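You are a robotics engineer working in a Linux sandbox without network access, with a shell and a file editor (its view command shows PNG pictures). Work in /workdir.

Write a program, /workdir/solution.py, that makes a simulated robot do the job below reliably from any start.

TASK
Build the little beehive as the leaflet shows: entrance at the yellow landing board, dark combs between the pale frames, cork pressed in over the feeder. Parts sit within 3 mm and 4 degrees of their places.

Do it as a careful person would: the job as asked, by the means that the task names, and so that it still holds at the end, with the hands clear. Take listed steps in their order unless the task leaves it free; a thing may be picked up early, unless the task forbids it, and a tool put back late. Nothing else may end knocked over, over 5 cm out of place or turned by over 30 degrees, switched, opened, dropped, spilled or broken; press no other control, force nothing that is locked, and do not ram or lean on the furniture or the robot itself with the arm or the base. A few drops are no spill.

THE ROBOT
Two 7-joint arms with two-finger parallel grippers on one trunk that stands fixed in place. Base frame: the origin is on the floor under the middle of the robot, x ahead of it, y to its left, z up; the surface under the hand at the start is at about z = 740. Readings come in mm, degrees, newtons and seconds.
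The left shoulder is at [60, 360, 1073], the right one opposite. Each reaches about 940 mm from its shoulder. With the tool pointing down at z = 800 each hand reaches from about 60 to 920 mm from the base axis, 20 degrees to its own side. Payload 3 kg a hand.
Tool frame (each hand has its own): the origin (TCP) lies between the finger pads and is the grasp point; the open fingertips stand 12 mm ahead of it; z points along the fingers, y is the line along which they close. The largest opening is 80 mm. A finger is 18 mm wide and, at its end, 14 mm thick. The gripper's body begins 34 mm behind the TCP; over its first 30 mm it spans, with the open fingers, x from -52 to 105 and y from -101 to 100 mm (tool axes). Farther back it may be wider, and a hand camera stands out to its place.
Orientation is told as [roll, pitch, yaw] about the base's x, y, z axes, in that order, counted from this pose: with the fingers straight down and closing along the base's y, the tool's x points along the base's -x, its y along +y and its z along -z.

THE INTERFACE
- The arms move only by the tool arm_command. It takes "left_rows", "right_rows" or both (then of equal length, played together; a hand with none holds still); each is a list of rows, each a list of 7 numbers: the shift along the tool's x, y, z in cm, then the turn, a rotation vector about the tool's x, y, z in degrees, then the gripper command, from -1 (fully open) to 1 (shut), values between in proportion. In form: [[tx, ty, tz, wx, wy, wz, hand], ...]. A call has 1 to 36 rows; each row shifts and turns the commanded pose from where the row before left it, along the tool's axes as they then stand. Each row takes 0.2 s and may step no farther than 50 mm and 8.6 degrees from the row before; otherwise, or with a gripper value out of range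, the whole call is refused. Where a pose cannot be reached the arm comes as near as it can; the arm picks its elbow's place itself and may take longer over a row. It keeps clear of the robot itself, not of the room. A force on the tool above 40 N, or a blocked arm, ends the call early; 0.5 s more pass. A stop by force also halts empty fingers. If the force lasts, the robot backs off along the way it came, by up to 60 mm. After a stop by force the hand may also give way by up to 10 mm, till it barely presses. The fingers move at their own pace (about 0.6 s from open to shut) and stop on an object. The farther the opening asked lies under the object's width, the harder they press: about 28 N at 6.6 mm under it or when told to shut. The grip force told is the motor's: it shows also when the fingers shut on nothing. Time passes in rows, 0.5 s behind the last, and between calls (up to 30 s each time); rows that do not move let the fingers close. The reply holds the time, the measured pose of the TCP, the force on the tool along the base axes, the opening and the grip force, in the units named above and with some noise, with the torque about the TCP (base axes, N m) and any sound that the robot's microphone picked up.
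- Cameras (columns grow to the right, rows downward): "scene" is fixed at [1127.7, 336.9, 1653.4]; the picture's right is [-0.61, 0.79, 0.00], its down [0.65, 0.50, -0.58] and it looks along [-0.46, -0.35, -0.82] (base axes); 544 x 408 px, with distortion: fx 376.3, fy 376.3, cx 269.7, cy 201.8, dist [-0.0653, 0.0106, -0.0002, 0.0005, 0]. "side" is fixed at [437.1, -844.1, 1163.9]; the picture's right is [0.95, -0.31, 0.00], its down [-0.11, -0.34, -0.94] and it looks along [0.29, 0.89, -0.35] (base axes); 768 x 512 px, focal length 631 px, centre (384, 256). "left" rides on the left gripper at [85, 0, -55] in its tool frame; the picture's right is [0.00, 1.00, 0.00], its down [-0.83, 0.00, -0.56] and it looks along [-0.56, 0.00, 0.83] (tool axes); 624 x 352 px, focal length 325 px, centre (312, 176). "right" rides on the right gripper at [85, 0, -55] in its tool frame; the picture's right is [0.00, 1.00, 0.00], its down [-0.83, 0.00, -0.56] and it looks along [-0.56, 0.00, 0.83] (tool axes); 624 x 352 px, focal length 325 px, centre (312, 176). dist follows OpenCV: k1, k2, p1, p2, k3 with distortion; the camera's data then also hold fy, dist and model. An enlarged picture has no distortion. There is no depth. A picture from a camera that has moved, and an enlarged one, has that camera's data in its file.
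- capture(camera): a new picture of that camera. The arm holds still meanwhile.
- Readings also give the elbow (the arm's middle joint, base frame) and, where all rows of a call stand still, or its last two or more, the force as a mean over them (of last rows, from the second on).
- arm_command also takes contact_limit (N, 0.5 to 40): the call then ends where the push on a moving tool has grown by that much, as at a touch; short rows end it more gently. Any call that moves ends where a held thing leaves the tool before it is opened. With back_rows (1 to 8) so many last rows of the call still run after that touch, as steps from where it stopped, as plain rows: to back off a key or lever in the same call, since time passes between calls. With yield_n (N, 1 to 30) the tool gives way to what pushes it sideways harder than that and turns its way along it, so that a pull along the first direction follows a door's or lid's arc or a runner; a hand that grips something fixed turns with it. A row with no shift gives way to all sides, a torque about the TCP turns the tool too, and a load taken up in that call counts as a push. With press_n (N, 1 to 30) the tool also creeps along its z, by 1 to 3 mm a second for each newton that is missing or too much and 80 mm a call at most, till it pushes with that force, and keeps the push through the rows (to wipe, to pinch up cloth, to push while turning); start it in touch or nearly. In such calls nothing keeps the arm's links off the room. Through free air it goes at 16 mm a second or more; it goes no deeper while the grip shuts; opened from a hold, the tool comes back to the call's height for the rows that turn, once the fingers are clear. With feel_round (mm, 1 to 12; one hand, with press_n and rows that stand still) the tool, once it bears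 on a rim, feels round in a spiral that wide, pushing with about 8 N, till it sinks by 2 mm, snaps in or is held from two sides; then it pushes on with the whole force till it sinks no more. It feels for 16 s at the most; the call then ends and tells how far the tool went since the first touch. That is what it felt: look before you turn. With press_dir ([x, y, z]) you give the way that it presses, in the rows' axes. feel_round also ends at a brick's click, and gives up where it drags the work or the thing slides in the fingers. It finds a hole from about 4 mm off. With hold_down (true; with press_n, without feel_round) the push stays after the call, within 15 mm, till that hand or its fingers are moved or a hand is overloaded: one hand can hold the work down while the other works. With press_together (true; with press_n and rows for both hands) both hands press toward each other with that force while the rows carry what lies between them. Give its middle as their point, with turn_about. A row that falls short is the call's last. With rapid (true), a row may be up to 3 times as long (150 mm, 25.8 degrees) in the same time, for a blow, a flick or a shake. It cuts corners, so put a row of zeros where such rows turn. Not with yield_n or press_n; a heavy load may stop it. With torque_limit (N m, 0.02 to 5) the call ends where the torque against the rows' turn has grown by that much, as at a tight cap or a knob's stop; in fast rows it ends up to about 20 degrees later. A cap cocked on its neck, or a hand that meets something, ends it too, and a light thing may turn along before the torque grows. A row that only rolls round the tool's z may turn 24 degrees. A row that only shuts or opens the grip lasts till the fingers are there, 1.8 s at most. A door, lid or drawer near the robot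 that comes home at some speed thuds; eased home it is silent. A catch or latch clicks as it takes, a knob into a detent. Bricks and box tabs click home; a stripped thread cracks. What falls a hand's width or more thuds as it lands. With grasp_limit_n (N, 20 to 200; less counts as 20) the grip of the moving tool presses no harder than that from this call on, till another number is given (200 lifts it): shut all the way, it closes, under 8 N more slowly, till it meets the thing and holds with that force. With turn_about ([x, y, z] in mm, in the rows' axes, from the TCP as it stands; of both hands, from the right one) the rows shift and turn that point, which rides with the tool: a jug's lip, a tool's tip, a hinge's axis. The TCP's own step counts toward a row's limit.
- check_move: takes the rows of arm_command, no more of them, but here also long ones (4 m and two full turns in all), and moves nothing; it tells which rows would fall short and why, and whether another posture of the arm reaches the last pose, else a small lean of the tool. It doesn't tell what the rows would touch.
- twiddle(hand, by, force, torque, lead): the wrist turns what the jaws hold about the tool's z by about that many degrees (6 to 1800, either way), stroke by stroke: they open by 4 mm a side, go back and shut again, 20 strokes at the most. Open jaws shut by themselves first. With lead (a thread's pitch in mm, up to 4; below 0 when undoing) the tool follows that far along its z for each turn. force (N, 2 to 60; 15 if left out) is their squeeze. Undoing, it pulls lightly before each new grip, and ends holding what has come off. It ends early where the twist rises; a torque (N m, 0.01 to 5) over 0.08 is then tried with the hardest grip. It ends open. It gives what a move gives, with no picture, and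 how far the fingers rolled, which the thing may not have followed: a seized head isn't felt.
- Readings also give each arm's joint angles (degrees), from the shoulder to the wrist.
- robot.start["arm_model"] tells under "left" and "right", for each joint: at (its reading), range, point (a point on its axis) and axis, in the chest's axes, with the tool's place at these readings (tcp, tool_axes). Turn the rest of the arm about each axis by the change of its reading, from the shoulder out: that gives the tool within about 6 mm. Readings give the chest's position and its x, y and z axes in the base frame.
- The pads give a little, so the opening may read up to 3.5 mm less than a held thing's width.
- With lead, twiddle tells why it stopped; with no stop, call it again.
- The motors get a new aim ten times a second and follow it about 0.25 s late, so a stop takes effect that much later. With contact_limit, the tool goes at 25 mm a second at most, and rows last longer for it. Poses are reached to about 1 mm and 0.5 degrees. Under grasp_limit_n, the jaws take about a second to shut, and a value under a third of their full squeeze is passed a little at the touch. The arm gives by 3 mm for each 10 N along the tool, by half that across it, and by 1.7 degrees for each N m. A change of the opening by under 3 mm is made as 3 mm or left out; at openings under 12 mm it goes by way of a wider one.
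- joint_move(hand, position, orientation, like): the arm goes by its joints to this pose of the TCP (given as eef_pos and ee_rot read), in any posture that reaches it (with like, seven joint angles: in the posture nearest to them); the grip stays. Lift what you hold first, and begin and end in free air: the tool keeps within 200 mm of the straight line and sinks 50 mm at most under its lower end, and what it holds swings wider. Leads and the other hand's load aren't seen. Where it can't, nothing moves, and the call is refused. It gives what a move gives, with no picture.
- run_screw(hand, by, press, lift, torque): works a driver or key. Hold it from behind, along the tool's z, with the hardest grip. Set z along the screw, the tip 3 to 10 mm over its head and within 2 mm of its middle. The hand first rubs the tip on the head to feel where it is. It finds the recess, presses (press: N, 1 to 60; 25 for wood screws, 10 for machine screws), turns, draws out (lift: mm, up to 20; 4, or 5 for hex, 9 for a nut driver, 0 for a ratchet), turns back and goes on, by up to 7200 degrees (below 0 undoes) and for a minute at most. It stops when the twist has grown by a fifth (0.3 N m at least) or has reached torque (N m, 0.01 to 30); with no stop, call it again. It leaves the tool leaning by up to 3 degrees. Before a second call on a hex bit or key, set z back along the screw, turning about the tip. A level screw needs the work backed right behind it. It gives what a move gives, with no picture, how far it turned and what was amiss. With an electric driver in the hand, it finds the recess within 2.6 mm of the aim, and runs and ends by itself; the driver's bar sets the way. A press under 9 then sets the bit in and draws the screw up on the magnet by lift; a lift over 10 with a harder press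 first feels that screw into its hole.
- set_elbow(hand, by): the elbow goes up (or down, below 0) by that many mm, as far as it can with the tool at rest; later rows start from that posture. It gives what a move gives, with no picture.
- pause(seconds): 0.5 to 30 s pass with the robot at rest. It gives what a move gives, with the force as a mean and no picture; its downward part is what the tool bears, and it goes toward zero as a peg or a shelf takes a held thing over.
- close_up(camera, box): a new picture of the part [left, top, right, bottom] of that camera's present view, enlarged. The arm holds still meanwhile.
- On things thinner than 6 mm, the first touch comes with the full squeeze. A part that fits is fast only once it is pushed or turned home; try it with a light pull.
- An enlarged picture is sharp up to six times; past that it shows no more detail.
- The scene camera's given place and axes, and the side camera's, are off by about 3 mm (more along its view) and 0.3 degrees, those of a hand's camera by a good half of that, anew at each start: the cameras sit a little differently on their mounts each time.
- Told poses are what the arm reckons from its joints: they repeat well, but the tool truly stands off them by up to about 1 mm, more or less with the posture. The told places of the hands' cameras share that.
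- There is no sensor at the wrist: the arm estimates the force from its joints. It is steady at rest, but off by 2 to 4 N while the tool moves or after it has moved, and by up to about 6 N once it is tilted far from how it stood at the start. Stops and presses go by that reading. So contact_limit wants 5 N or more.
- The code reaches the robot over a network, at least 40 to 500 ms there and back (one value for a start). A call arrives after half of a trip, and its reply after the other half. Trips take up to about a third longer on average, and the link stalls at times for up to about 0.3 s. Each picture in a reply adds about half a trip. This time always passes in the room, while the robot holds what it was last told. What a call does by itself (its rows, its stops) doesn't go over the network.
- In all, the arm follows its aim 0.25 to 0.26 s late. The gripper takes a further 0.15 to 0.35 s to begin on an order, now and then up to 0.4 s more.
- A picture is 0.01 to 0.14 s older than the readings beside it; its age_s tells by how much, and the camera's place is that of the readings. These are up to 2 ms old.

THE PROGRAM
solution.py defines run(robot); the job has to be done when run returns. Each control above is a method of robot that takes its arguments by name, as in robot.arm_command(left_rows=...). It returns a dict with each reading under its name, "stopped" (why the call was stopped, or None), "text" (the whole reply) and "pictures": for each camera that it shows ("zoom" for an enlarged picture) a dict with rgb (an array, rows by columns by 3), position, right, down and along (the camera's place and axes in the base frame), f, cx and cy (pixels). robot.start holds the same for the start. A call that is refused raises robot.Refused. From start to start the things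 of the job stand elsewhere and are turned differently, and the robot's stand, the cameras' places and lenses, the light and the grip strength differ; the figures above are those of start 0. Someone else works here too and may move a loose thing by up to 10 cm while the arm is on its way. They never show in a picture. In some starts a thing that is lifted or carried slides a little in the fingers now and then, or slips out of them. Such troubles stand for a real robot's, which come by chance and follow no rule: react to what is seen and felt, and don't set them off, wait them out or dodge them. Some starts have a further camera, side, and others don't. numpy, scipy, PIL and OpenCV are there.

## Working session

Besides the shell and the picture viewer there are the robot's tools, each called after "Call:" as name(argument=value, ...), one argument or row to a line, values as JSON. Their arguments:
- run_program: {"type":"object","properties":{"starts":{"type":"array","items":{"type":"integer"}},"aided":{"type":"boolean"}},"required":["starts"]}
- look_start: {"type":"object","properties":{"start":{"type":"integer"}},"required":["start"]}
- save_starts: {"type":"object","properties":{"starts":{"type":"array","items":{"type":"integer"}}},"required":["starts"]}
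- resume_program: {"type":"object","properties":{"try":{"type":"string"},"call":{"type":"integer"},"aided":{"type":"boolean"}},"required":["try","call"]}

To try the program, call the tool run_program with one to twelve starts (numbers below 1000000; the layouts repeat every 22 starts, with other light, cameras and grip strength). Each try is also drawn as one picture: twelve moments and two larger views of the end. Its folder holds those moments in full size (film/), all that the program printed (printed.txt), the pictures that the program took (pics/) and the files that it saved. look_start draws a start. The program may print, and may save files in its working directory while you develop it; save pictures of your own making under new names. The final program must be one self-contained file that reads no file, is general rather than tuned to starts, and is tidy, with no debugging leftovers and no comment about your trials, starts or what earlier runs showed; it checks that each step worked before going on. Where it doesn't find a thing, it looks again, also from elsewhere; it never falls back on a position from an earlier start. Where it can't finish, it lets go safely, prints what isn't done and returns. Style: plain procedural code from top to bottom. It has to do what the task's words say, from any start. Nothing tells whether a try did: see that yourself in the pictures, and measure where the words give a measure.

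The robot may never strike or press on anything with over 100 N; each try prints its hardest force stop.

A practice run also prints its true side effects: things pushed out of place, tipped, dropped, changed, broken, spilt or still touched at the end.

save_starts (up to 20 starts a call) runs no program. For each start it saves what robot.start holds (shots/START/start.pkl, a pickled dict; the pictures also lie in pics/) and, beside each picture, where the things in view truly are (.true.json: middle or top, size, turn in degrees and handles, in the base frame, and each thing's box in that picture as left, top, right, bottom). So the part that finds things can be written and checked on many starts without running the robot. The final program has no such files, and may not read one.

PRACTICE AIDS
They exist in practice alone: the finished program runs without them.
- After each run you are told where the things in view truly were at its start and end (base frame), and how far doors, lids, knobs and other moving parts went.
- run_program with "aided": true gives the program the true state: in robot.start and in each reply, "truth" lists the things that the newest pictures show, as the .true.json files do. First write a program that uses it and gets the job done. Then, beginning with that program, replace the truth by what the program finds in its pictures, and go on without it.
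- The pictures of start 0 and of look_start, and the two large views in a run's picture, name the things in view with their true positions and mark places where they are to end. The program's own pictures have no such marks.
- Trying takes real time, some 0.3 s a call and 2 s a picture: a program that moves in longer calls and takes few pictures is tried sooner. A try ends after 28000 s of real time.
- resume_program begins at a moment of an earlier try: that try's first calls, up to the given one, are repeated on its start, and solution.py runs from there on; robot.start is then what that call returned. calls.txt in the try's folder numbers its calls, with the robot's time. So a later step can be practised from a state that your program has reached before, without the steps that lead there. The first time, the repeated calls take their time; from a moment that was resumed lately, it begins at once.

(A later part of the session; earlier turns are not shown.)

```bash
cd /workdir && cat src/6_take.py src/7_recover.py
```

```text
# ---------------------------------------------------------------- taking a part

# Where the tool holds each kind of part (y, z in the part's axes), and how wide the part is there.
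HOLDS = {"long wall": (3.5, -20, 16), "entrance wall": (0, -18, 9), "vent wall": (0, -18, 9), "feeder": (0, 3, 23),
         "comb": (0, 3, 16), "pale frame": (0, 3, 16), "cover": (0, 25.5, 26), "cork": (0, 26, 30), "roof": (0, 78, 16)}
ROUND = ("cover", "cork")
PLAY = 16       # how much wider than the part the fingers open to go round it


def grasps(name):
    """The ways to hold a part: tool poses in its axes."""
    y, z, _ = HOLDS[kind(name)]
    return np.array([pose((0, y, z), yaw=yaw) @ DOWN for yaw in range(0, 360, {"cork": 30, "cover": 90}.get(name, 180))])


def choose_grasp(side, name, goals):
    """The grasp that suits the wrist best, both here and at one of the goals."""
    options = []
    for grasp in grasps(name):
        T = places[name] @ grasp
        room = gap(apply(T, hand_points(HOLDS[kind(name)][2] + PLAY)), [name]).min()
        for goal in goals:
            ends = abs(wrist_turn(side, T)), abs(wrist_turn(side, goal @ grasp))
            options.append((max(ends) + 0.2 * min(ends) + 30 * max(0, 4 - room), grasp))
    return min(options, key=lambda option: option[0])[1]


def close_on(robot, side, name, grasp, width):
    """Shuts the fingers, which are round the part, and eases it up."""
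    hand, T = hands[side], hands[side]["aim"]
    if not set_opening(robot, side, 0) or abs(hand["opening"] - width) > 4:
        set_opening(robot, side, width + PLAY)
        move(robot, side, T @ shift(z=-40), step=10)
        raise Setback(f"the fingers missed the {name}")
    hand.update(holds=name, held=inv(grasp), taken=inv(grasp))
    if not move(robot, side, T @ shift(z=-28) if lean(T) < 12 else shift(z=28) @ T, step=8, rest=0):
        let_go(robot, side)
        astray.add(name)
        raise Setback(f"the {name} is stuck")


def take(robot, side, name, goals):
    """Picks a waiting part up, so that it can go to one of the goals."""
    width = HOLDS[kind(name)][2]
    hands[side]["grip"] = 1 - (width + PLAY) / 40
    for _ in range(4):
        grasp = choose_grasp(side, name, goals)
        travel(robot, side, drawn_in(side, raised(places[name] @ grasp, CLEAR_Z)))
        if not see_again(robot, side, name):
            continue
        above = drawn_in(side, shift(z=50) @ places[name] @ grasp, LONGEST + 2)
        if not (move(robot, side, above) and confirm(name, look(robot, side))):
            continue
        level(name)
        T, waited[name] = places[name] @ grasp, places[name]
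        if move(robot, side, shift(z=35) @ T, T, step=8, contact_limit=12):
            close_on(robot, side, name, grasp, width)
            return travel(robot, side, drawn_in(side, raised(T, CLEAR_Z)))
        move(robot, side, above)
    astray.add(name)
    raise Setback(f"there is no way to the {name}")


def let_go(robot, side, wider=12):
    hand = hands[side]
    hand["holds"] = None
    set_opening(robot, side, hand["opening"] + wider)
    move(robot, side, hand["aim"] @ shift(z=-30), step=10, rest=0)


def carry(side, T):
    """The tool pose that brings the held part to T."""
    return T @ inv(hands[side]["held"])


def set_aside(robot, side, name, seats=()):
    """Stands a part on a free spot of the table, well in from its near edge."""
    reach = shape_of(name)["bounds"][1]
    inside = grid(np.linspace(-reach[0], reach[0], 15), np.linspace(-reach[1], reach[1], 11), [8])
    options = []
    for x, y, yaw in grid(np.arange(580, 790, 20), np.arange(200, 680, 20) * SIGN[side], [0, 90, 180, 270]):
        T = pose((x, y, TABLE), yaw=yaw)
        points = apply(T, inside)
        room = min(gap(points, [name]).min(), (points[:, 0] - TABLE_X[0]).min() + 20,
                   (TABLE_Y[1] - abs(points[:, 1])).min() + 40)
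        options.append((min(room, 50) - 0.05 * abs(x - 760) - 0.05 * abs(wrap(yaw - heading(places[name]))), T))
    goal = max(options, key=lambda option: option[0])[1]
    if not hands[side]["holds"]:
        take(robot, side, name, [goal])
    travel(robot, side, carry(side, shift(z=25) @ goal))
    move(robot, side, carry(side, shift(z=-1) @ goal), step=3, contact_limit=6)
    let_go(robot, side)
    level(name)


# ---------------------------------------------------------------- getting a fallen part back

def pinch(axis, width, xs, ys, zs):
    """Places where the fingers can close on a part along one of its axes."""
    turn = {"x": pose(yaw=90), "y": np.eye(4), "z": pose(roll=90)}[axis]
    return [(shift(*point) @ turn, width) for point in grid(xs, ys, zs)]


def frame_pinches(width):
    return (pinch("y", width, [-40, 0, 40], [0], [-80]) + pinch("y", width, both(42), [0], [-45, -12])
            + pinch("z", 10, both(61.5), [0], [-5]))


SHORT_WALL_PINCHES = pinch("y", 9, both(44), [0], [-14, -52, -91]) + pinch("y", 9, [0], [0], [-14, -88])
PINCHES = {"long wall": (pinch("y", 16, [-72, 0, 72], [3.5], [-20]) + pinch("y", 9, [-74, 0, 74], [0], [-91])
                         + pinch("y", 9, both(74), [0], [-55]) + pinch("z", 22, [-48, -16, 16, 48], [8], [-20])),
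           "entrance wall": SHORT_WALL_PINCHES + pinch("x", 36.5, both(40.2), [0], [-107]), "vent wall": SHORT_WALL_PINCHES,
           "feeder": frame_pinches(24), "comb": frame_pinches(15.6), "pale frame": frame_pinches(15.6),
           "cover": (pinch("x", 26, [0], [0], [26]) + pinch("y", 26, [0], [0], [26])
                     + pinch("z", 6, both(97), [-50, 0, 50], [9]) + pinch("z", 6, [-70, 0, 70], both(72), [9])),
           "cork": [(pose((0, 0, 18), yaw=yaw), 30) for yaw in range(0, 180, 15)],
           "roof": pinch("y", 16, [-110, -60, 0, 60, 110], [0], [74])}
TOO_HARD = 260      # the cost above which a way is not tried


def room_for(name, grasps, width, chart):
    """For each grasp of a part where it lies: how high the hand passes over other things on its way in."""
    poses, points = places[name] @ grasps, hand_points(width + PLAY)
    return np.min([height_over(chart, apply(poses, points - (0, 0, back))).min(1) for back in (0, 20, 45)], axis=0)


def fits_round(name, grasp, width):
    """Whether the hand gets to a grasp without meeting the part itself."""
    points = apply(grasp, np.concatenate([hand_points(width + PLAY) - (0, 0, back) for back in (0, 15)]))
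    return all((points @ planes[:, :3].T - planes[:, 3]).max(1).min() > 1 for planes in shape_of(name)["solids"])


def proper_grasp(side, name, seats):
    """A grasp of the part as it lies with which it can go straight to a seat, if there is one."""
    slides = np.zeros((1, 3)) if name in ROUND else grid([0, -15, 15], [0], [0, 7] if name in WALLS else [0])
    options = (shifts(slides)[:, None] @ grasps(name)).reshape(-1, 4, 4)
    room = room_for(name, options, HOLDS[kind(name)][2], relief([name], 4))
    cost = effort(side, places[name] @ options) + np.repeat(abs(slides) @ (1, 1, 3), len(grasps(name)))
    if seats:
        cost += np.min([effort(side, places["floor"] @ seat @ options) for seat in seats], axis=0)
    cost[room < 1.5] = np.inf
    trace("proper", cost.min(), room.max())
    return options[cost.argmin()] if cost.min() < TOO_HARD else None


def seize(robot, side, name, grasp, width):
    """Takes a part that lies anyhow, by the given grasp."""
    hand, T = hands[side], places[name] @ grasp
    hand["failed"].append(T)
    hand["grip"] = 1 - (width + PLAY) / 40
    travel(robot, side, T @ shift(z=-45))
    check_reach(robot, side, [T, shift(z=60) @ T])
    move(robot, side, T @ shift(z=-20), step=10, rest=2)
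    miss = (T @ shift(z=-20) - hand["tool"])[:3, 3]
    if not move(robot, side, shift(*0.7 * miss) @ T, step=3, contact_limit=7):
        short = apart(hand["tool"], T)[0]
        move(robot, side, hand["aim"] @ shift(z=-2 if short < 4 else -40), step=10)
        if short >= 4:
            raise Setback(f"the hand met something on its way to the {name}")
    close_on(robot, side, name, grasp, width)
    rise(robot, side, CLEAR_Z + 40, step=25)
    hand["failed"].pop()


def edge_line(name):
    """How far from the robot a flat part's middle lies when its top overhangs the table's edge enough to be grasped."""
    return TABLE_X[0] - shape_of(name)["bounds"][0, 2] / 2 - (35 if name in WALLS else 22)


def edge_effort(side, ys):
    """How awkward it is to take a flat part off the table's edge at these places."""
    tools = shifts(grid([TABLE_X[0] - 15], ys, [TABLE]))[:, None] @ pose(pitch=-90) @ turns(grid([0], [0], both(90))) @ DOWN
    return effort(side, tools).mean(1) - 66


def rests(name):
    """How a part may be let go: its axis that is to point up, by how much that may be off, and the cost."""
    if name in WALLS + FRAMES:
        return [((0, 1, 0), 54, 0), ((0, -1, 0), 54, 15 * (name in LONG_WALLS))]
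    return [((0, 0, 1), 18, 0)] + [((*way, 0), 15, 100) for way in ring(1, sides=24) if name == "cork"]


def release_for(side, name, grasp, width, chart):
    """The best tool pose at which to lay down a part held by the grasp, and its cost.

    Walls and frames are best laid flat with their top over the table's edge; the other parts are stood upright.
    """
    model, flat = shape_of(name), name in WALLS + FRAMES
    centre, corners = model["bounds"].mean(0), np.concatenate(model["corners"])
    tools = DOWN @ turns(grid(np.arange(-52.5, 53, 7.5), np.arange(-52.5, 53, 7.5), [0]))
    parts = tools[~sideways(tools)] @ inv(grasp)
    parts = shifts(-apply(parts, centre[None])[:, 0]) @ parts
    parts = shifts(grid([0], [0], TABLE - apply(parts, corners)[..., 2].min(1))) @ parts
    clear = apply(parts @ grasp, hand_points(width + PLAY))[..., 2].min(1) > TABLE + 1
    best = np.inf, None
    for up, limit, price in rests(name):
        tilt = angle_of(parts[:, 2, :3] @ up)
        rank = np.where(clear & (tilt < limit), tilt + 0.3 * lean(parts @ grasp), np.inf)
        if rank.min() == np.inf:
            continue
        part, tilt = parts[rank.argmin()], tilt[rank.argmin()]
        x, y, yaw = grid([edge_line(name) if flat and tilt < 8 else 600, 630, 680, 740],
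                         np.arange(160, 640, 30) * SIGN[side], np.arange(-180, 180, 45)).T
        poses = twist(np.c_[x, y, np.zeros((len(x), 3)), yaw + 180 - direction(part[:3, 2])]) @ part
        at_edge = (x < 590) & (yaw == 0)
        spread = (apply(poses, model["points"][::3]) - np.c_[x, y, x][:, None]) * (1.1 + tilt / 90) * (1, 1, 0)
        under = TABLE - height_over(chart, spread + np.c_[x, y, np.full(len(x), TABLE)][:, None])
        free = (under.max(1) < TABLE + 1) & (at_edge | ((under > 0).mean(1) > 0.9) & (x > 590))
        free &= height_over(chart, apply(poses @ grasp, hand_points(width + PLAY))).min(1) > 1
        cost = price + tilt + effort(side, poses @ grasp) + 0.03 * abs(y - middle(name)[1])
        if flat:
            cost += np.minimum(edge_effort(side, y), 60 + 1000 * at_edge) + ~at_edge * (50 + abs(yaw) / 4 + (x - 600) / 5)
        cost[~free] = np.inf
        if cost.min() < best[0]:
            best = cost.min(), poses[cost.argmin()] @ grasp
    return best


def makeshift(side, name):
    """A pinch of the part as it lies, the part's width there and where to lay it down, if there is such a way."""
    chart, options = relief([name], 4), []
    backs = np.arange(0, 11, 1.5)
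    ways = np.array([pose(pitch=pitch) @ pose(yaw=yaw) for pitch in np.arange(0, 360, 7.5) for yaw in (0, 180)])
    for place, width in PINCHES[kind(name)]:
        all_round = place @ ways
        cost = effort(side, places[name] @ all_round)
        for way, price in zip(all_round[cost < TOO_HARD], cost[cost < TOO_HARD]):
            deep = way @ shifts(grid([0], [0], -backs))
            room = room_for(name, deep, width, chart)
            k = next((k for k in np.flatnonzero(room > 1.5) if fits_round(name, deep[k], width)), None)
            if k is not None:
                options.append((price + 2 * backs[k], deep[k], width))
    best = TOO_HARD, None
    for price, grasp, width in sorted(options, key=lambda option: option[0])[:120]:
        if price < best[0]:
            cost, release = release_for(side, name, grasp, width, chart)
            if price + cost < best[0]:
                best = price + cost, (grasp, width, release)
    trace("makeshift", len(options), best[0], *(best[1] or ()))
    return best[1]


def lay_down(robot, side, release):
    """Sets the held part on the table with the tool about at release, and lets it go."""
    hands[side]["failed"].append(release)
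    travel(robot, side, shift(z=30) @ release, CLEAR_Z + 70)
    move(robot, side, shift(z=8) @ release, step=6, rest=0, contact_limit=7)
    move(robot, side, shift(z=-8) @ release, step=1.5, contact_limit=5)
    move(robot, side, shift(z=1) @ hands[side]["tool"])
    let_go(robot, side, PLAY)
    move(robot, side, hands[side]["aim"] @ shift(z=-20), step=10, rest=0)
    hands[side]["failed"].pop()


def slide_ways(side, name, chart):
    """Ways to slide a part to the table's edge, the clearest first: each a row of motions in the base frame."""
    dice, centre = np.random.default_rng(len(hands[side]["failed"])), middle(name)
    ys = np.arange(140, 640, 15) * SIGN[side]
    prices = edge_effort(side, ys)
    ends = dice.choice(np.flatnonzero(prices < np.inf), 1500)
    turn = wrap(180 - direction(places[name][:3, 2]))
    goals = np.c_[np.full(len(ends), edge_line(name) - centre[0]), ys[ends] - centre[1], np.full(len(ends), turn)]
    vias = goals * dice.random((len(ends), 3)) + dice.normal(size=goals.shape) * (60, 60, 20) * dice.integers(0, 2, (len(ends), 1))
    vias[:300] = goals[:300] / 2
    shares = np.linspace(0, 1, 13)[1:, None]
    ways = np.concatenate([vias[:, None] * shares, vias[:, None] + (goals - vias)[:, None] * shares], 1)
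    motions = twist(np.insert(ways, [2, 2, 2], 0, axis=2) + (*centre, 0, 0, 0)) @ shift(*-centre)
    points = apply(motions @ places[name], shape_of(name)["points"][::7])
    height = height_over(chart, points)
    steps = norm(np.diff(ways, axis=1, prepend=0), axis=2)
    blocked = (height < -3).sum(2) + 0.1 * (points[..., 2] - height > TABLE + 1).sum(2)
    cost = prices[ends] + (steps * (0.1 + 0.4 * blocked)).sum(1)
    cost[(ways[..., 0] + centre[0]).min(1) < min(edge_line(name), centre[0]) - 1] = np.inf
    best = np.argsort(cost)[:40]
    return motions[best], steps[best].cumsum(1)


def slide(robot, side, name):
    """Presses the open fingertips on a wall or frame and slides it some way toward the table's edge."""
    hand, T, bounds = hands[side], places[name], shape_of(name)["bounds"]
    chart, slope = relief([name], 4), angle_of(abs(T[2, 1]))
    face = T @ shift(0, np.sign(T[2, 1]) * -bounds[0, 1], bounds[0, 2] / 2)
    tips, hand["grip"] = grid([0], both(27), [12]), 0.0
    touches = []
    for x, z, yaw, pitch in grid([0, -15, 15, -50, 50], [0, -15, 15], np.arange(0, 360, 30), [0, -25, 25]):
        touch = pose(apply(face, (x, 0, z)), pitch=pitch, yaw=yaw) @ DOWN @ shift(z=-12)
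        drops = (apply(touch, tips) - face[:3, 3]) @ face[:3, 1] / face[2, 1]
        under = apply(inv(face), apply(touch, tips) - np.outer(drops, (0, 0, 1)))
        if (abs(under[:, [0, 2]]) < (bounds[1, 0] - 14, -bounds[0, 2] / 2 - 8)).all():
            touches.append((shift(z=9 * np.sin(np.radians(abs(pitch))) - drops.min()) @ touch, 0.3 * np.hypot(x, z) + 2 * np.ptp(drops)))
    if not touches or slope > 55:
        raise Setback(f"there is no way to get at the {name}")
    prices, touches = np.array([price for _, price in touches]), np.array([touch for touch, _ in touches])
    most = 260 if slope < 7 and middle(name)[2] < TABLE + 16 else 70
    for motions, lengths in zip(*slide_ways(side, name, chart)):
        count = max(1, np.sum(lengths <= most))
        tools = np.r_[[np.eye(4)], motions[:count]][:, None] @ touches
        sound = (effort(side, tools) < np.inf) & (height_over(chart, apply(tools, hand_points(40))).min(2) > -1)
        sound[1:] &= apply(tools[1:], tips)[..., 0].min(2) > TABLE_X[0] + 3
        reach = sound.cumprod(0).sum(0) - 1
        merit = np.where(reach > 0, 150 * lengths[reach - 1] / lengths[count - 1] - prices - effort(side, touches), -np.inf)
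        k = merit.argmax()
        if reach[k] > 0 and lengths[reach[k] - 1] >= min(25, lengths[count - 1]):
            break
    else:
        raise Setback(f"there is no room to slide the {name}")
    trace("slide", touches[k], tools[reach[k], k], lengths[reach[k] - 1], lengths[-1])
    travel(robot, side, shift(z=25) @ touches[k])
    move(robot, side, shift(z=4) @ touches[k], step=7, contact_limit=7)
    path = [hand["aim"]] * 8
    for motion in motions[:reach[k]]:
        path += line(path[-1], motion @ path[0], 5, 3)
    for first in range(0, len(path), 34):
        follow(robot, side, path[first:first + 34] + path[first:first + 34][-1:] * 2, press_n=9, press_dir=(-path[0][2, :3]).tolist())
        hand["aim"] = path[first:first + 34][-1]
    move(robot, side, shift(z=40) @ hand["aim"], step=10, rest=2)
    hand["aim"], places[name] = hand["tool"], motions[reach[k] - 1] @ T


def flatten(name):
    """If a wall or frame lies about flat on the table, notes it as lying just so."""
    T, bounds = places[name], shape_of(name)["bounds"]
    up, centre = np.sign(T[2, 1]), middle(name)
    level_pose = pose(yaw=direction(T[:3, 2]) + 90 * up) @ pose(roll=90 * up)
    level_pose[:3, 3] = (*T[:2, 3], TABLE - bounds[0, 1])
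    if name in WALLS + FRAMES and apart(T, level_pose)[1] < 2 and norm(apply(level_pose, bounds.mean(0)) - centre) < 2:
        places[name] = level_pose


def recover(robot, side, name, seats):
    """Gets a part that lies astray into a hand, unless it is in its seat. Gives that hand.

    A part that offers no proper grasp is laid down anew, or slid to the table's edge, till it does.
    """
    if name == "floor":
        raise GiveUp("the floor is not to be found")
    for hand in hands.values():
        hand["failed"] = []
    for _ in range(16):
        try:
            rise(robot, side, step=20)
            side = locate(robot, side, name, seats)
            flatten(name)
            seat = min(seats, key=lambda seat: off_seat(name, seat), default=None)
            if seats and off_seat(name, seat) < 2.5:
                built[name] = seat
            elif (grasp := proper_grasp(side, name, seats)) is not None:
                seize(robot, side, name, grasp, HOLDS[kind(name)][2])
            elif way := makeshift(side, name):
                seize(robot, side, name, *way[:2])
                lay_down(robot, side, way[2])
                continue
            elif name in WALLS + FRAMES:
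                slide(robot, side, name)
                continue
            else:
                break
            astray.discard(name)
            return side
        except Setback as setback:
            print(f"Setback: {setback}")
            if hands[side]["holds"]:
                put_away(robot, side)
    raise GiveUp(f"the {name} lies where it cannot be taken")


def put_away(robot, side):
    """Lays the part that a hand holds on a free spot of the table."""
    hand = hands[side]
    for _ in range(4):
        name = hand["holds"]
        if name:
            release = release_for(side, name, inv(hand["held"]), hand["opening"], relief([name], 4))[1]
            try:
                if release is not None:
                    lay_down(robot, side, release)
            except Setback as setback:
                print(f"Setback: {setback}")


def attempt(robot, step, side, name, seats=()):
    """Does a step with a part, and begins it anew after a setback."""
    for again in range(8):
        try:
            if name in astray:
                side = recover(robot, side, name, seats)
            elif again:
                rise(robot, side, step=12)
            if name not in built:
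                step(robot, side, name, seats)
            return
        except Setback as setback:
            print(f"Setback: {setback}")
    raise GiveUp(f"the {name} gave too many setbacks")
```

```bash
cd /workdir && cat src/8_steps.py src/9_dev.py; cat build.sh mkexp.sh; cat exp/common.py exp/collect.py exp/drops.py
```

```text
# ---------------------------------------------------------------- step 1: the floor

def plan_drag(ignore):
    """The floor's poses on a clear way to a place where both hands reach all of it, and the least gap on that way."""
    start = np.r_[places["floor"][:2, 3], heading(places["floor"])]
    outline = shape_of("floor")["points"]
    outline = outline[outline[:, 2] < 20][::3] * (1, 1, 0) + (0, 0, 15)
    square = 90 * np.sign(start[2])
    shares = np.linspace(0, 1, 13)[1:, None]
    options = []
    for end in grid([645, 665, 685], np.arange(-30, 61, 10), square + np.array([-10, 0, 10])):
        for bend in (1, 0.4, 2.5):
            way = start + (end - start) * shares ** np.array([1, bend, bend])
            poses = twist(np.c_[way[:, :2], np.full(12, TABLE), np.zeros((12, 2)), way[:, 2]])
            room = gap(apply(poses, outline), ["floor", *ignore]).min(1)
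            merit = (4 * min(room.min(), 12) + min(room[-1], 35) - 0.15 * abs(end[0] - 665) - 0.15 * abs(end[1] - 10)
                     - 0.3 * abs(end[2] - square + 10) - (bend != 1))
            options.append((merit, poses, room.min()))
    return max(options, key=lambda option: option[0])[1:]


def draw_near(robot, side, name, seats=()):
    """Takes the floor by a post and slides it toward the robot."""
    hand = hands[side]
    hand["grip"] = 1 - 50 / 40
    options = []
    for x, y, yaw, tilt in grid(both(95), both(65), both(90), [0, 10, 20, 30, 40]):
        grasp = pose((x, y, 112), pitch=-tilt, yaw=yaw) @ DOWN
        T = places[name] @ grasp
        options.append((tilt + max(0, stretch(side, T @ shift(z=-70)) - 690) * 3 + abs(wrist_turn(side, T)) * 0.2
                        + 0.05 * norm(T[:3, 3] - shoulder(side)), grasp))
    grasp = min(options, key=lambda option: option[0])[1]
    travel(robot, side, drawn_in(side, places[name] @ grasp @ shift(z=-140)))
    if not (see_again(robot, side, name) and move(robot, side, places[name] @ grasp @ shift(z=-50))
            and confirm(name, look(robot, side))):
        raise Setback("the floor is not where it was")
    level(name)
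    way = plan_drag([])[0]
    there = move(robot, side, places[name] @ grasp, step=8, contact_limit=12)
    try:
        if there and set_opening(robot, side, 0) and abs(hand["opening"] - 24) < 4:
            hand.update(holds=name, held=inv(grasp))
            move(robot, side, *(way @ grasp), step=9)
    finally:
        hand["holds"] = None
        astray.discard(name)
        set_opening(robot, side, 50)
        move(robot, side, hand["aim"] @ shift(z=-50), step=15)
        level(name)
    if apart(places[name], way[-1])[0] > 15:
        raise Setback("the floor did not come along")


def prepare_floor(robot):
    calibrate(robot, "left", "cover", (-140, -60, 30))
    travel(robot, "left", viewpoint("left", middle("cork"), 270, -30))
    if not confirm("cork", look(robot, "left")):
        stand_back(robot, OTHER[locate(robot, "left", "cork")])
    attempt(robot, set_aside, "left", "cover")
    if plan_drag([])[1] < 6 and plan_drag(["cork"])[1] > plan_drag([])[1]:
        attempt(robot, set_aside, "left", "cork")
    attempt(robot, draw_near, "left", "floor")
    calibrate(robot, "left", "floor", (60, 0, -70, -140))
    stand_back(robot, "left")
    calibrate(robot, "right", "floor", (-140, -70, 60, 0))


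# ---------------------------------------------------------------- watching the hive

IN_HAND = np.array([10, 0.4, 10, 0.15, 8, 0.4])     # a flat part, which may slide between the pads
BY_KNOB = np.array([3, 3, 5, 4, 4, 3])


def watch(robot, side, yaw, slant):
    """Sends the other hand to where its camera sees the hive and what this hand holds over it."""
    hands[OTHER[side]]["grip"] = -1.0
    goal = viewpoint(OTHER[side], apply(places["floor"], (0, 0, 150)), 500, yaw * SIGN[side], slant)
    if apart(goal, hands[OTHER[side]]["aim"])[0] > 30:
        travel(robot, OTHER[side], goal, TABLE + 340)


def measure(robot, side, name, likely, doubt, others):
    """Measures the hive, and a part in or over it, in pictures of both hands. Tells whether the part was seen.

    likely() gives the part's likeliest pose and others() those that it may have gone to, once the hive is measured.
    """
    corners = np.r_[apply(places["floor"], grid(both(107), both(77), [70, 125])),
                    apply(places[name], grid(*shape_of(name)["bounds"].T))]
    views = [look(robot, side), look_closely(robot, OTHER[side], corners)]
    eye_doubts = {side: EYE_DOUBT, OTHER[side]: 2 * EYE_DOUBT}
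    if not see_hive(views[1]):
        found = find_hive(look(robot, OTHER[side]))
        raise Setback("the hive has moved" if found else "the hive is not to be seen")
    level("floor")
    floor = places["floor"]
    move_hive(*fit_together(views, [("floor", floor, HIVE, floor)], (5, 4, 3, 2), eye_doubts))
    T, share = track(name, likely(), views, doubt, others(), places[name])
    if share > 0.4:
        hive, T = fit_together(views, [("floor", floor, HIVE, places["floor"]), (name, likely(), doubt, T)],
                               (3, 2, 1.5), eye_doubts)
        move_hive(hive)
        places[name] = T
    trace("measure", name, untwist(inv(likely()) @ T), share, "each", [edge_share(n, U, [v]) for n, U in ((name, T), ("floor", places["floor"])) for v in views], places["floor"])
    return share > 0.4


def see_held(robot, side):
    """Measures how the part sits in the fingers, where it may have slid or swung."""
    hand = hands[side]
    name = hand["holds"]
    if kind(name) == "long wall" and hand["opening"] < 12:      # the pads have left the rail
        hand["taken"][1, 3] = 0
    slides = grid(np.arange(-12, 13, 1.5), [0], np.arange(-6, 27, 1.5), [0], np.arange(-24, 25, 1.5), [0])
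    if not measure(robot, side, name, lambda: hand["tool"] @ hand["taken"], BY_KNOB if name in ROUND else IN_HAND,
                   lambda: hand["tool"] @ twist(slides) @ hand["taken"]):
        raise Setback(f"no clear view of the {name} in the hand")
    hand["held"] = inv(hand["tool"]) @ places[name]


def hover(robot, side, seat, height):
    """Brings the held part over its seat, and measures both the hive and how the part sits in the fingers."""
    for up in (height + 25, height):
        travel(robot, side, carry(side, places["floor"] @ shift(z=up) @ seat), CLEAR_Z + 20 if up > height else TABLE)
        see_held(robot, side)


def check_seat(robot, side, name, seat):
    """Looks whether a part that has been let go sits in its place."""
    astray.add(name)
    travel(robot, side, raised(hands[side]["aim"], CLEAR_Z + 30))
    places[name] = places["floor"] @ seat
    jams = grid([0], [0], np.arange(0, 100, 1.5), [0], np.arange(-9, 9.1, 1.5), [0])
    seen = measure(robot, side, name, lambda: places["floor"] @ seat, np.array([5, 5, 20, 0.7, 5, 3]),
                   lambda: places["floor"] @ seat @ twist(jams))
    trace("seat", name, off_seat(name, seat))
    if not seen or off_seat(name, seat) > 3.5:
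        raise Setback(f"the {name} does not sit in its place")
    astray.discard(name)
    built[name] = seat


def settle(robot, side, T, tip):
    """Brings the held part to T, closely at its point tip."""
    hand = hands[side]
    move(robot, side, carry(side, T), step=12, rest=2)
    for _ in range(3):
        miss = apply(T, tip) - apply(places[hand["holds"]], tip)
        if norm(miss) < 0.6:
            break
        move(robot, side, shift(*0.8 * miss) @ hand["aim"], rest=2)


def bring(robot, side, name, seats):
    """Sees to it that the hand holds the part, and gives the seat that suits the wrist best."""
    if not hands[side]["holds"]:
        take(robot, side, name, [places["floor"] @ seat for seat in seats])
    return min(seats, key=lambda seat: abs(wrist_turn(side, carry(side, places["floor"] @ seat))))


# ---------------------------------------------------------------- steps 2 to 7: walls and frames

def ease_in(robot, side, mouth, corner, stages, **options):
    """Works the held part into its opening by way of one lower corner. Tells whether it met no stop.

    With the part at mouth, that corner is level with the rim. A stage gives the corner's offsets toward its
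    own end, toward its own face and upward, and the part's tilts toward that end and that face.
    """
    end, face = np.sign(corner[:2])

    def at(along, across, up, tip, tilt):
        return mouth @ pose(corner + (end * along, face * across, up), -face * tilt, end * tip) @ shift(*-corner)

    settle(robot, side, at(*stages[0]), corner)
    error = shift(*(hands[side]["aim"] - carry(side, at(*stages[0])))[:3, 3] * 0.5)
    path = []
    for a, b in zip(np.array(stages[:-1], float), np.array(stages[1:], float)):
        count = int(np.ceil(abs((b - a) / (1, 1, 1.2, 0.6, 3)).max()))
        path += [error @ carry(side, at(*a + (b - a) * (k + 1) / count)) for k in range(count)]
        path += path[-1:]
    return follow(robot, side, path, **options)


def toward_shoulder(side, T):
    """The sign of a part's face that looks toward the shoulder."""
    return np.sign(T[:3, 1] @ (shoulder(side) - T[:3, 3]))


def fit_wall(robot, side, name, seats):
    watch(robot, side, 25 if name in LONG_WALLS else 60, 60)
    seat = bring(robot, side, name, seats)
    hover(robot, side, seat, 120)
    mouth = places["floor"] @ shift(z=105) @ seat
    corner = np.array([shape_of(name)["bounds"][1, 0], 4.5 * toward_shoulder(side, mouth), -105])
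    tip = np.degrees(3 / corner[0])
    if not ease_in(robot, side, mouth, corner,
                   [(-2, -2, 4, tip, 25), (-2, -2, -2, tip, 25), (1.5, -2, -2, tip, 25), (1.2, -2, -2, 0, 25),
                    (1.0, 0.6, -2, 0, 25), (0.8, 1, -3, 0, 10), (0.5, 0.8, -6, 0, 0), (0.2, 0.3, -14, 0, 0)],
                   contact_limit=10):
        raise Setback(f"the {name} met a post")
    see_held(robot, side)
    miss = untwist(inv(seat) @ in_hive(name))
    trace("entered", miss)
    if miss[2] > 96 or abs(miss[:2]).max() > 3.5:
        raise Setback(f"the {name} missed its grooves")
    move(robot, side, shift(z=-miss[2]) @ hands[side]["aim"], step=5, contact_limit=10)
    trace("down", untwist(inv(seat) @ in_hive(name)))
    if in_hive(name)[2, 3] > seat[2, 3] + 25:
        raise Setback(f"the {name} jammed in its grooves")
    let_go(robot, side)
    check_seat(robot, side, name, seat)


def fit_frame(robot, side, name, seats):
    watch(robot, side, 70, 52)
    seat = bring(robot, side, name, seats)
    hover(robot, side, seat, 112)
    if not move(robot, side, carry(side, places["floor"] @ shift(z=29) @ seat), step=5, contact_limit=8):
        raise Setback(f"the {name} met something in the hive")
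    see_held(robot, side)
    inward = -np.sign(seat[0, 3] * seat[0, 1]) * (name == "feeder")
    across = 1.2 * abs(inward)
    ease_in(robot, side, places["floor"] @ shift(z=19) @ seat, np.array([60.5, 1e-3 * (inward or 1), -10]),
            [(-1.5, across, 4, 2.5, 0), (-1.5, across, -2.5, 2.5, 0), (0.8, across, -2.5, 2.5, 0),
             (0.8, across, -3.5, 0, 0), (0.2, across, -9, 0, 0)], contact_limit=8)
    see_held(robot, side)
    miss = untwist(inv(seat) @ in_hive(name))
    trace("entered", miss)
    if miss[2] > 14 or abs(miss[:2]).max() > 3.5 or abs(miss[4]) > 3:
        raise Setback(f"the {name} did not go between the walls")
    let_go(robot, side, 4.5)
    check_seat(robot, side, name, seat)


# ---------------------------------------------------------------- steps 8 to 10: cover, cork and roof

def fit_lid(robot, side, name, seats):
    height = {"cover": 6, "roof": 18}[name]     # how far the lid goes down into or over the hive
    watch(robot, side, 50, 58)
    seat = bring(robot, side, name, seats)
    hover(robot, side, seat, height + 10)
    settle(robot, side, places["floor"] @ shift(z=height + 3) @ seat, np.zeros(3))
    move(robot, side, shift(z=-height - 4) @ hands[side]["aim"], step=1.5, contact_limit=7)
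    trace("down", untwist(inv(seat) @ in_hive(name)))
    if in_hive(name)[2, 3] > seat[2, 3] + 4:
        raise Setback(f"the {name} did not go down")
    let_go(robot, side)
    check_seat(robot, side, name, seat)


def press_home(robot, side, T):
    """Presses with shut fingers at T, harder and harder. Tells whether something snapped in."""
    move(robot, side, shift(z=6) @ T, step=10)
    for depth in range(6, 34, 3):
        went = move(robot, side, shift(z=-depth) @ T, step=1, rest=3)
        snapped = "snap" in hands[side]["heard"]
        if snapped or not went:
            break
    move(robot, side, shift(z=30) @ T, step=10)
    return snapped


def fit_cork(robot, side, name, seats):
    hand, yaw = hands[side], -45 * SIGN[side]
    watch(robot, side, 50, 58)
    seat = bring(robot, side, name, seats)
    travel(robot, side, pose(apply(places["floor"] @ seat, (0, 0, 95)), yaw=yaw) @ DOWN)
    for up in (23, 8):
        see_held(robot, side)
        hole = apply(fit("cover", places["cover"], [look(robot, side)], HIVE)[0], (64, 0, 12))
        move(robot, side, shift(*hole + (0, 0, up) - places[name][:3, 3]) @ hand["aim"], rest=2)
    settle(robot, side, shift(*hole + (0, 0, 2) - places[name][:3, 3]) @ places[name], np.zeros(3))
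    move(robot, side, shift(z=-14) @ hand["aim"], step=1, contact_limit=8)
    trace("cork", places[name][:3, 3] - hole, hand["force"])
    if places[name][2, 3] > hole[2] - 5:
        raise Setback("the cork missed its hole")
    let_go(robot, side)
    astray.add(name)
    set_opening(robot, side, 0)
    on_top = pose(hole + (0, 0, 26.5), yaw=yaw) @ DOWN
    if not press_home(robot, side, on_top) and not press_home(robot, side, on_top):
        print("The cork has had the hardest push, but was not heard to snap in.")
    set_opening(robot, side, 60)
    travel(robot, side, viewpoint(side, hole, 200, yaw, 55))
    places[name], share = fit(name, places["floor"] @ seat, [look(robot, side)], np.array([3, 3, 5, 1, 1, 0.01]))
    trace("seat", name, off_seat(name, seat), share)
    if share < SURE or off_seat(name, seat) > 3:
        raise Setback("the cork does not sit in its hole")
    astray.discard(name)
    built[name] = seat


# ---------------------------------------------------------------- the whole job

def steps():
    """The leaflet's steps from the second on: how, with which hand, which part, and its seats in the floor's axes."""
    walls = sorted(LONG_WALLS, key=lambda name: places[name][0, 3])
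    grooves = sorted([pose((0, -66, 125)), pose((0, 66, 125), yaw=180)], key=lambda seat: (places["floor"] @ seat)[0, 3])
    return [*((fit_wall, "left", name, [seat]) for name, seat in zip(walls, grooves)),
            *((fit_wall, "left", name, [pose((x, 0, 125), yaw=yaw) for yaw in both(90)])
              for name, x in (("entrance wall", -96), ("vent wall", 96))),
            *((fit_frame, "right", name, [pose((x, 0, 116), yaw=yaw) for yaw in both(90)])
              for name, x in zip(FRAMES, (64, 0, -32, 32, -64))),
            (fit_lid, "left", "cover", [pose((0, 0, 119))]),
            (fit_cork, "left", "cork", [pose((64, 0, 120), yaw=yaw) for yaw in range(0, 360, 30)]),
            (fit_lid, "right", "roof", [pose((0, 0, 113), yaw=yaw) for yaw in (0, 180)])]


def build(robot):
    stand_back(robot, "left")
    survey(robot, "right", ["roof"] + FRAMES)
    stand_back(robot, "right")
    survey(robot, "left", ["cover", "floor"] + WALLS + ["cork"])
    note_stand("frame stand", FRAMES)
    note_stand("wall stand", WALLS)
    prepare_floor(robot)
    for step in steps():
        attempt(robot, *step)


def run(robot):
    for side in SIGN:
        hands[side] = {"mount": np.zeros(6), "calibrated": False, "grip": -1.0, "holds": None, "failed": []}
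    note(robot.start)
    for hand in hands.values():
        hand["aim"], hand["posture"] = hand["tool"], hand["joints"].tolist()
    try:
        build(robot)
    except (GiveUp, Setback, robot.Refused) as trouble:
        print(f"Stopped: {trouble}")
    for side in SIGN:
        try:
            put_away(robot, side)
            stand_back(robot, side)
        except (Setback, robot.Refused) as trouble:
            print(f"The {side} arm is not back: {trouble}")
    undone = [name for name in [*WALLS, *FRAMES, "cover", "cork", "roof"] if name not in built]
    print("Not fitted: " + ", ".join(undone) if undone else "The hive is built.")


CALLS = [0]
HOOK = [None]
INJECT = {}     # dev only: part -> number of carried rows after which the fingers are opened, to practise recovery
SNAPS = {}


def trace(tag, *args):
    def show(a):
        if isinstance(a, np.ndarray) and a.shape == (4, 4):
            return str(np.r_[a[:3, 3], Rotation.from_matrix(a[:3, :3]).as_euler("xyz", degrees=True)].round(1))
        if isinstance(a, list) and a and isinstance(a[0], dict):
            return ""
        if isinstance(a, (np.ndarray, list)):
            return str(np.round(a, 2))
        return f"{a:.2f}" if isinstance(a, (float, np.floating)) else str(a)
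    import warnings
    warnings.simplefilter("ignore")
    np.set_printoptions(suppress=True, linewidth=200)
    if tag == "follow":
        side, reply, n = args
        h = hands[side]
        sound = [l for l in reply["text"].split("\n") if any(k in l for k in ("sound", "heard", "thud", "click", "microphone"))]
        print(f"  #{CALLS[0]} t{reply['time']} {side[0]} n{n}", show(h["tool"] @ DOWN), "err", untwist(inv(h["aim"]) @ h["tool"]).round(1),
              "F", h["force"], "w", h["opening"], (reply["stopped"] or "")[:80], *sound)
    else:
        print(f"#{CALLS[0]}", tag, *map(show, args))
    if tag == "locate":
        import copy
        SNAPS[("locate", CALLS[0])] = (args[0], args[1], args[2], snapshot())
    if HOOK[0]:
        HOOK[0](tag, args)


def snapshot():
    import copy
    return copy.deepcopy({"places": places, "hands": hands, "built": built, "astray": astray, "waited": waited})


_recover, _attempt = recover, attempt


def recover(robot, side, name, seats):
    print(f"#{CALLS[0]} RECOVER {name}")
    SNAPS[("recover", CALLS[0])] = (side, name, seats, snapshot())
    return _recover(robot, side, name, seats)


def attempt(robot, step, side, name, seats=()):
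    print(f"#{CALLS[0]} STEP {name}")
    SNAPS[("step", CALLS[0])] = (side, name, seats, snapshot())
    return _attempt(robot, step, side, name, seats)


class Counted:
    def __init__(self, robot):
        self.robot, self.log = robot, []

    def raw(self, name, kw):
        try:
            r = getattr(self.robot, name)(**kw)
        except self.robot.Refused as e:
            self.log.append((name, {"refused": str(e), "pictures": {}}))
            CALLS[0] += 1
            raise
        CALLS[0] += 1
        self.log.append((name, {**r, "pictures": {k: {q: v for q, v in p.items() if q != "rgb"} for k, p in r.get("pictures", {}).items()}}))
        return r

    def __getattr__(self, name):
        if name in ("start", "Refused"):
            return getattr(self.robot, name)

        def call(**kw):
            for side, hand in hands.items():
                rows = kw.get(side + "_rows")
                if name == "arm_command" and rows and hand["holds"] in INJECT:
                    left = INJECT[hand["holds"]]
                    INJECT[hand["holds"]] -= len(rows)
                    if left < len(rows):
                        del INJECT[hand["holds"]]
                        rows = (rows + [[0.0] * 7] * 4)[:min(left + 4, 36)]
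                        rows = [r[:6] + [1.0 if k < left else 1 - (hand["opening"] + 24) / 40] for k, r in enumerate(rows)]
                        print(f"#{CALLS[0]} INJECT {hand['holds']}")
                        self.raw(name, {side + "_rows": rows})
                        return {**self.raw(name, {side + "_rows": [[0.0] * 6 + [1.0]]}), "stopped": "injected"}
            return self.raw(name, kw)
        return call


_run = run


def run(robot):
    import pickle
    counted = Counted(robot)
    try:
        _run(counted)
    except Exception:
        import traceback
        print(traceback.format_exc())
    print(" " * 2400)
    if not getattr(robot, "__dict__", {}).get("replay"):
        pickle.dump(({k: v for k, v in robot.start.items() if k != "pictures"}, counted.log), open("replies.pkl", "wb"))
        pickle.dump(SNAPS, open("snaps.pkl", "wb"))
cat src/[1-9]*.py > solution.py; python3 -c "import solution"
#!/bin/sh
cat src/[1-9]*.py exp/common.py exp/$1.py > solution.py
def begin(robot):
    for side in SIGN:
        hands[side] = {"mount": np.zeros(6), "calibrated": True, "failed": [], "grip": -1.0, "holds": None}
    note(robot.start)
    for side, hand in hands.items():
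        hand["aim"], hand["posture"] = hand["tool"], [14.0, 3.8, 4.8, 121.2, -0.4, 55.0, 19.0]
        hand["grip"] = float(np.clip(1 - hand["opening"] / 40, -1, 1))


def truth(robot, name, cam="scene"):
    r = robot.capture(camera=cam)
    t = r["truth"]
    t = t["things"] if isinstance(t, dict) else t
    out = [x for x in t if x["name"] == name]
    print("TRUTH", [{k: v for k, v in x.items() if k != "box"} for x in out])
    return out[0] if out else None
_whole, _att = _run, attempt


class Lost(Exception):
    pass


def recover(robot, side, name, seats):
    rise(robot, side, step=20)
    target = np.clip(middle(name)[:2], (600, -600), (900, 600))
    side = nearer_hand(side, target)
    stand_back(robot, OTHER[side])
    hands[side]["grip"], views = -1.0, []
    for yaw, slant in ((-130, 28), (-50, 14), (35, 36), (-90, 45)):
        travel(robot, side, viewpoint(side, (*target, TABLE + 40), 400, yaw * SIGN[side], slant))
        views.append(look(robot, side))
    t = robot.capture(camera=side)["truth"]
    SNAPS[("drop", CALLS[0])] = (side, name, seats, snapshot(), t, target)
    print(f"#{CALLS[0]} DROP {name}")
    astray.discard(name)
    del places[name]
    raise Lost()


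def attempt(robot, step, side, name, seats=()):
    if name not in places or (name == "cork" and "cover" not in built):
        return
    try:
        _att(robot, step, side, name, seats)
    except Lost:
        stand_back(robot, "left"); stand_back(robot, "right")


def _run(robot):
    dice = np.random.default_rng(int(robot.start["pictures"]["scene"]["rgb"].astype(int).sum()))
    global steps
    all_steps = steps
    def steps():
        plan = all_steps()
        w, f = dice.integers(4), dice.integers(4, 9)
        lids = [9] if dice.random() < 0.25 else [10]
        for k in [w, f, *lids, 11]:
            INJECT[plan[k][2]] = int(dice.integers(9, 24))
        print("PLAN", INJECT)
        if w < 2:
            INJECT[plan[f][2]] = int(dice.integers(9, 24))
            return plan[:w + 1] + [plan[f]] + plan[11:]
        return plan[:f + 1] + plan[9:]
    _whole(robot)
_whole = _run


def _run(robot):
    dice = np.random.default_rng(int(robot.start["pictures"]["scene"]["rgb"].astype(int).sum()))
    for group in (WALLS, FRAMES, ["cover", "cork", "roof"]):
        INJECT[group[dice.integers(len(group))]] = int(dice.integers(9, 26))
    print("PLAN", INJECT)
    _whole(robot)
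```

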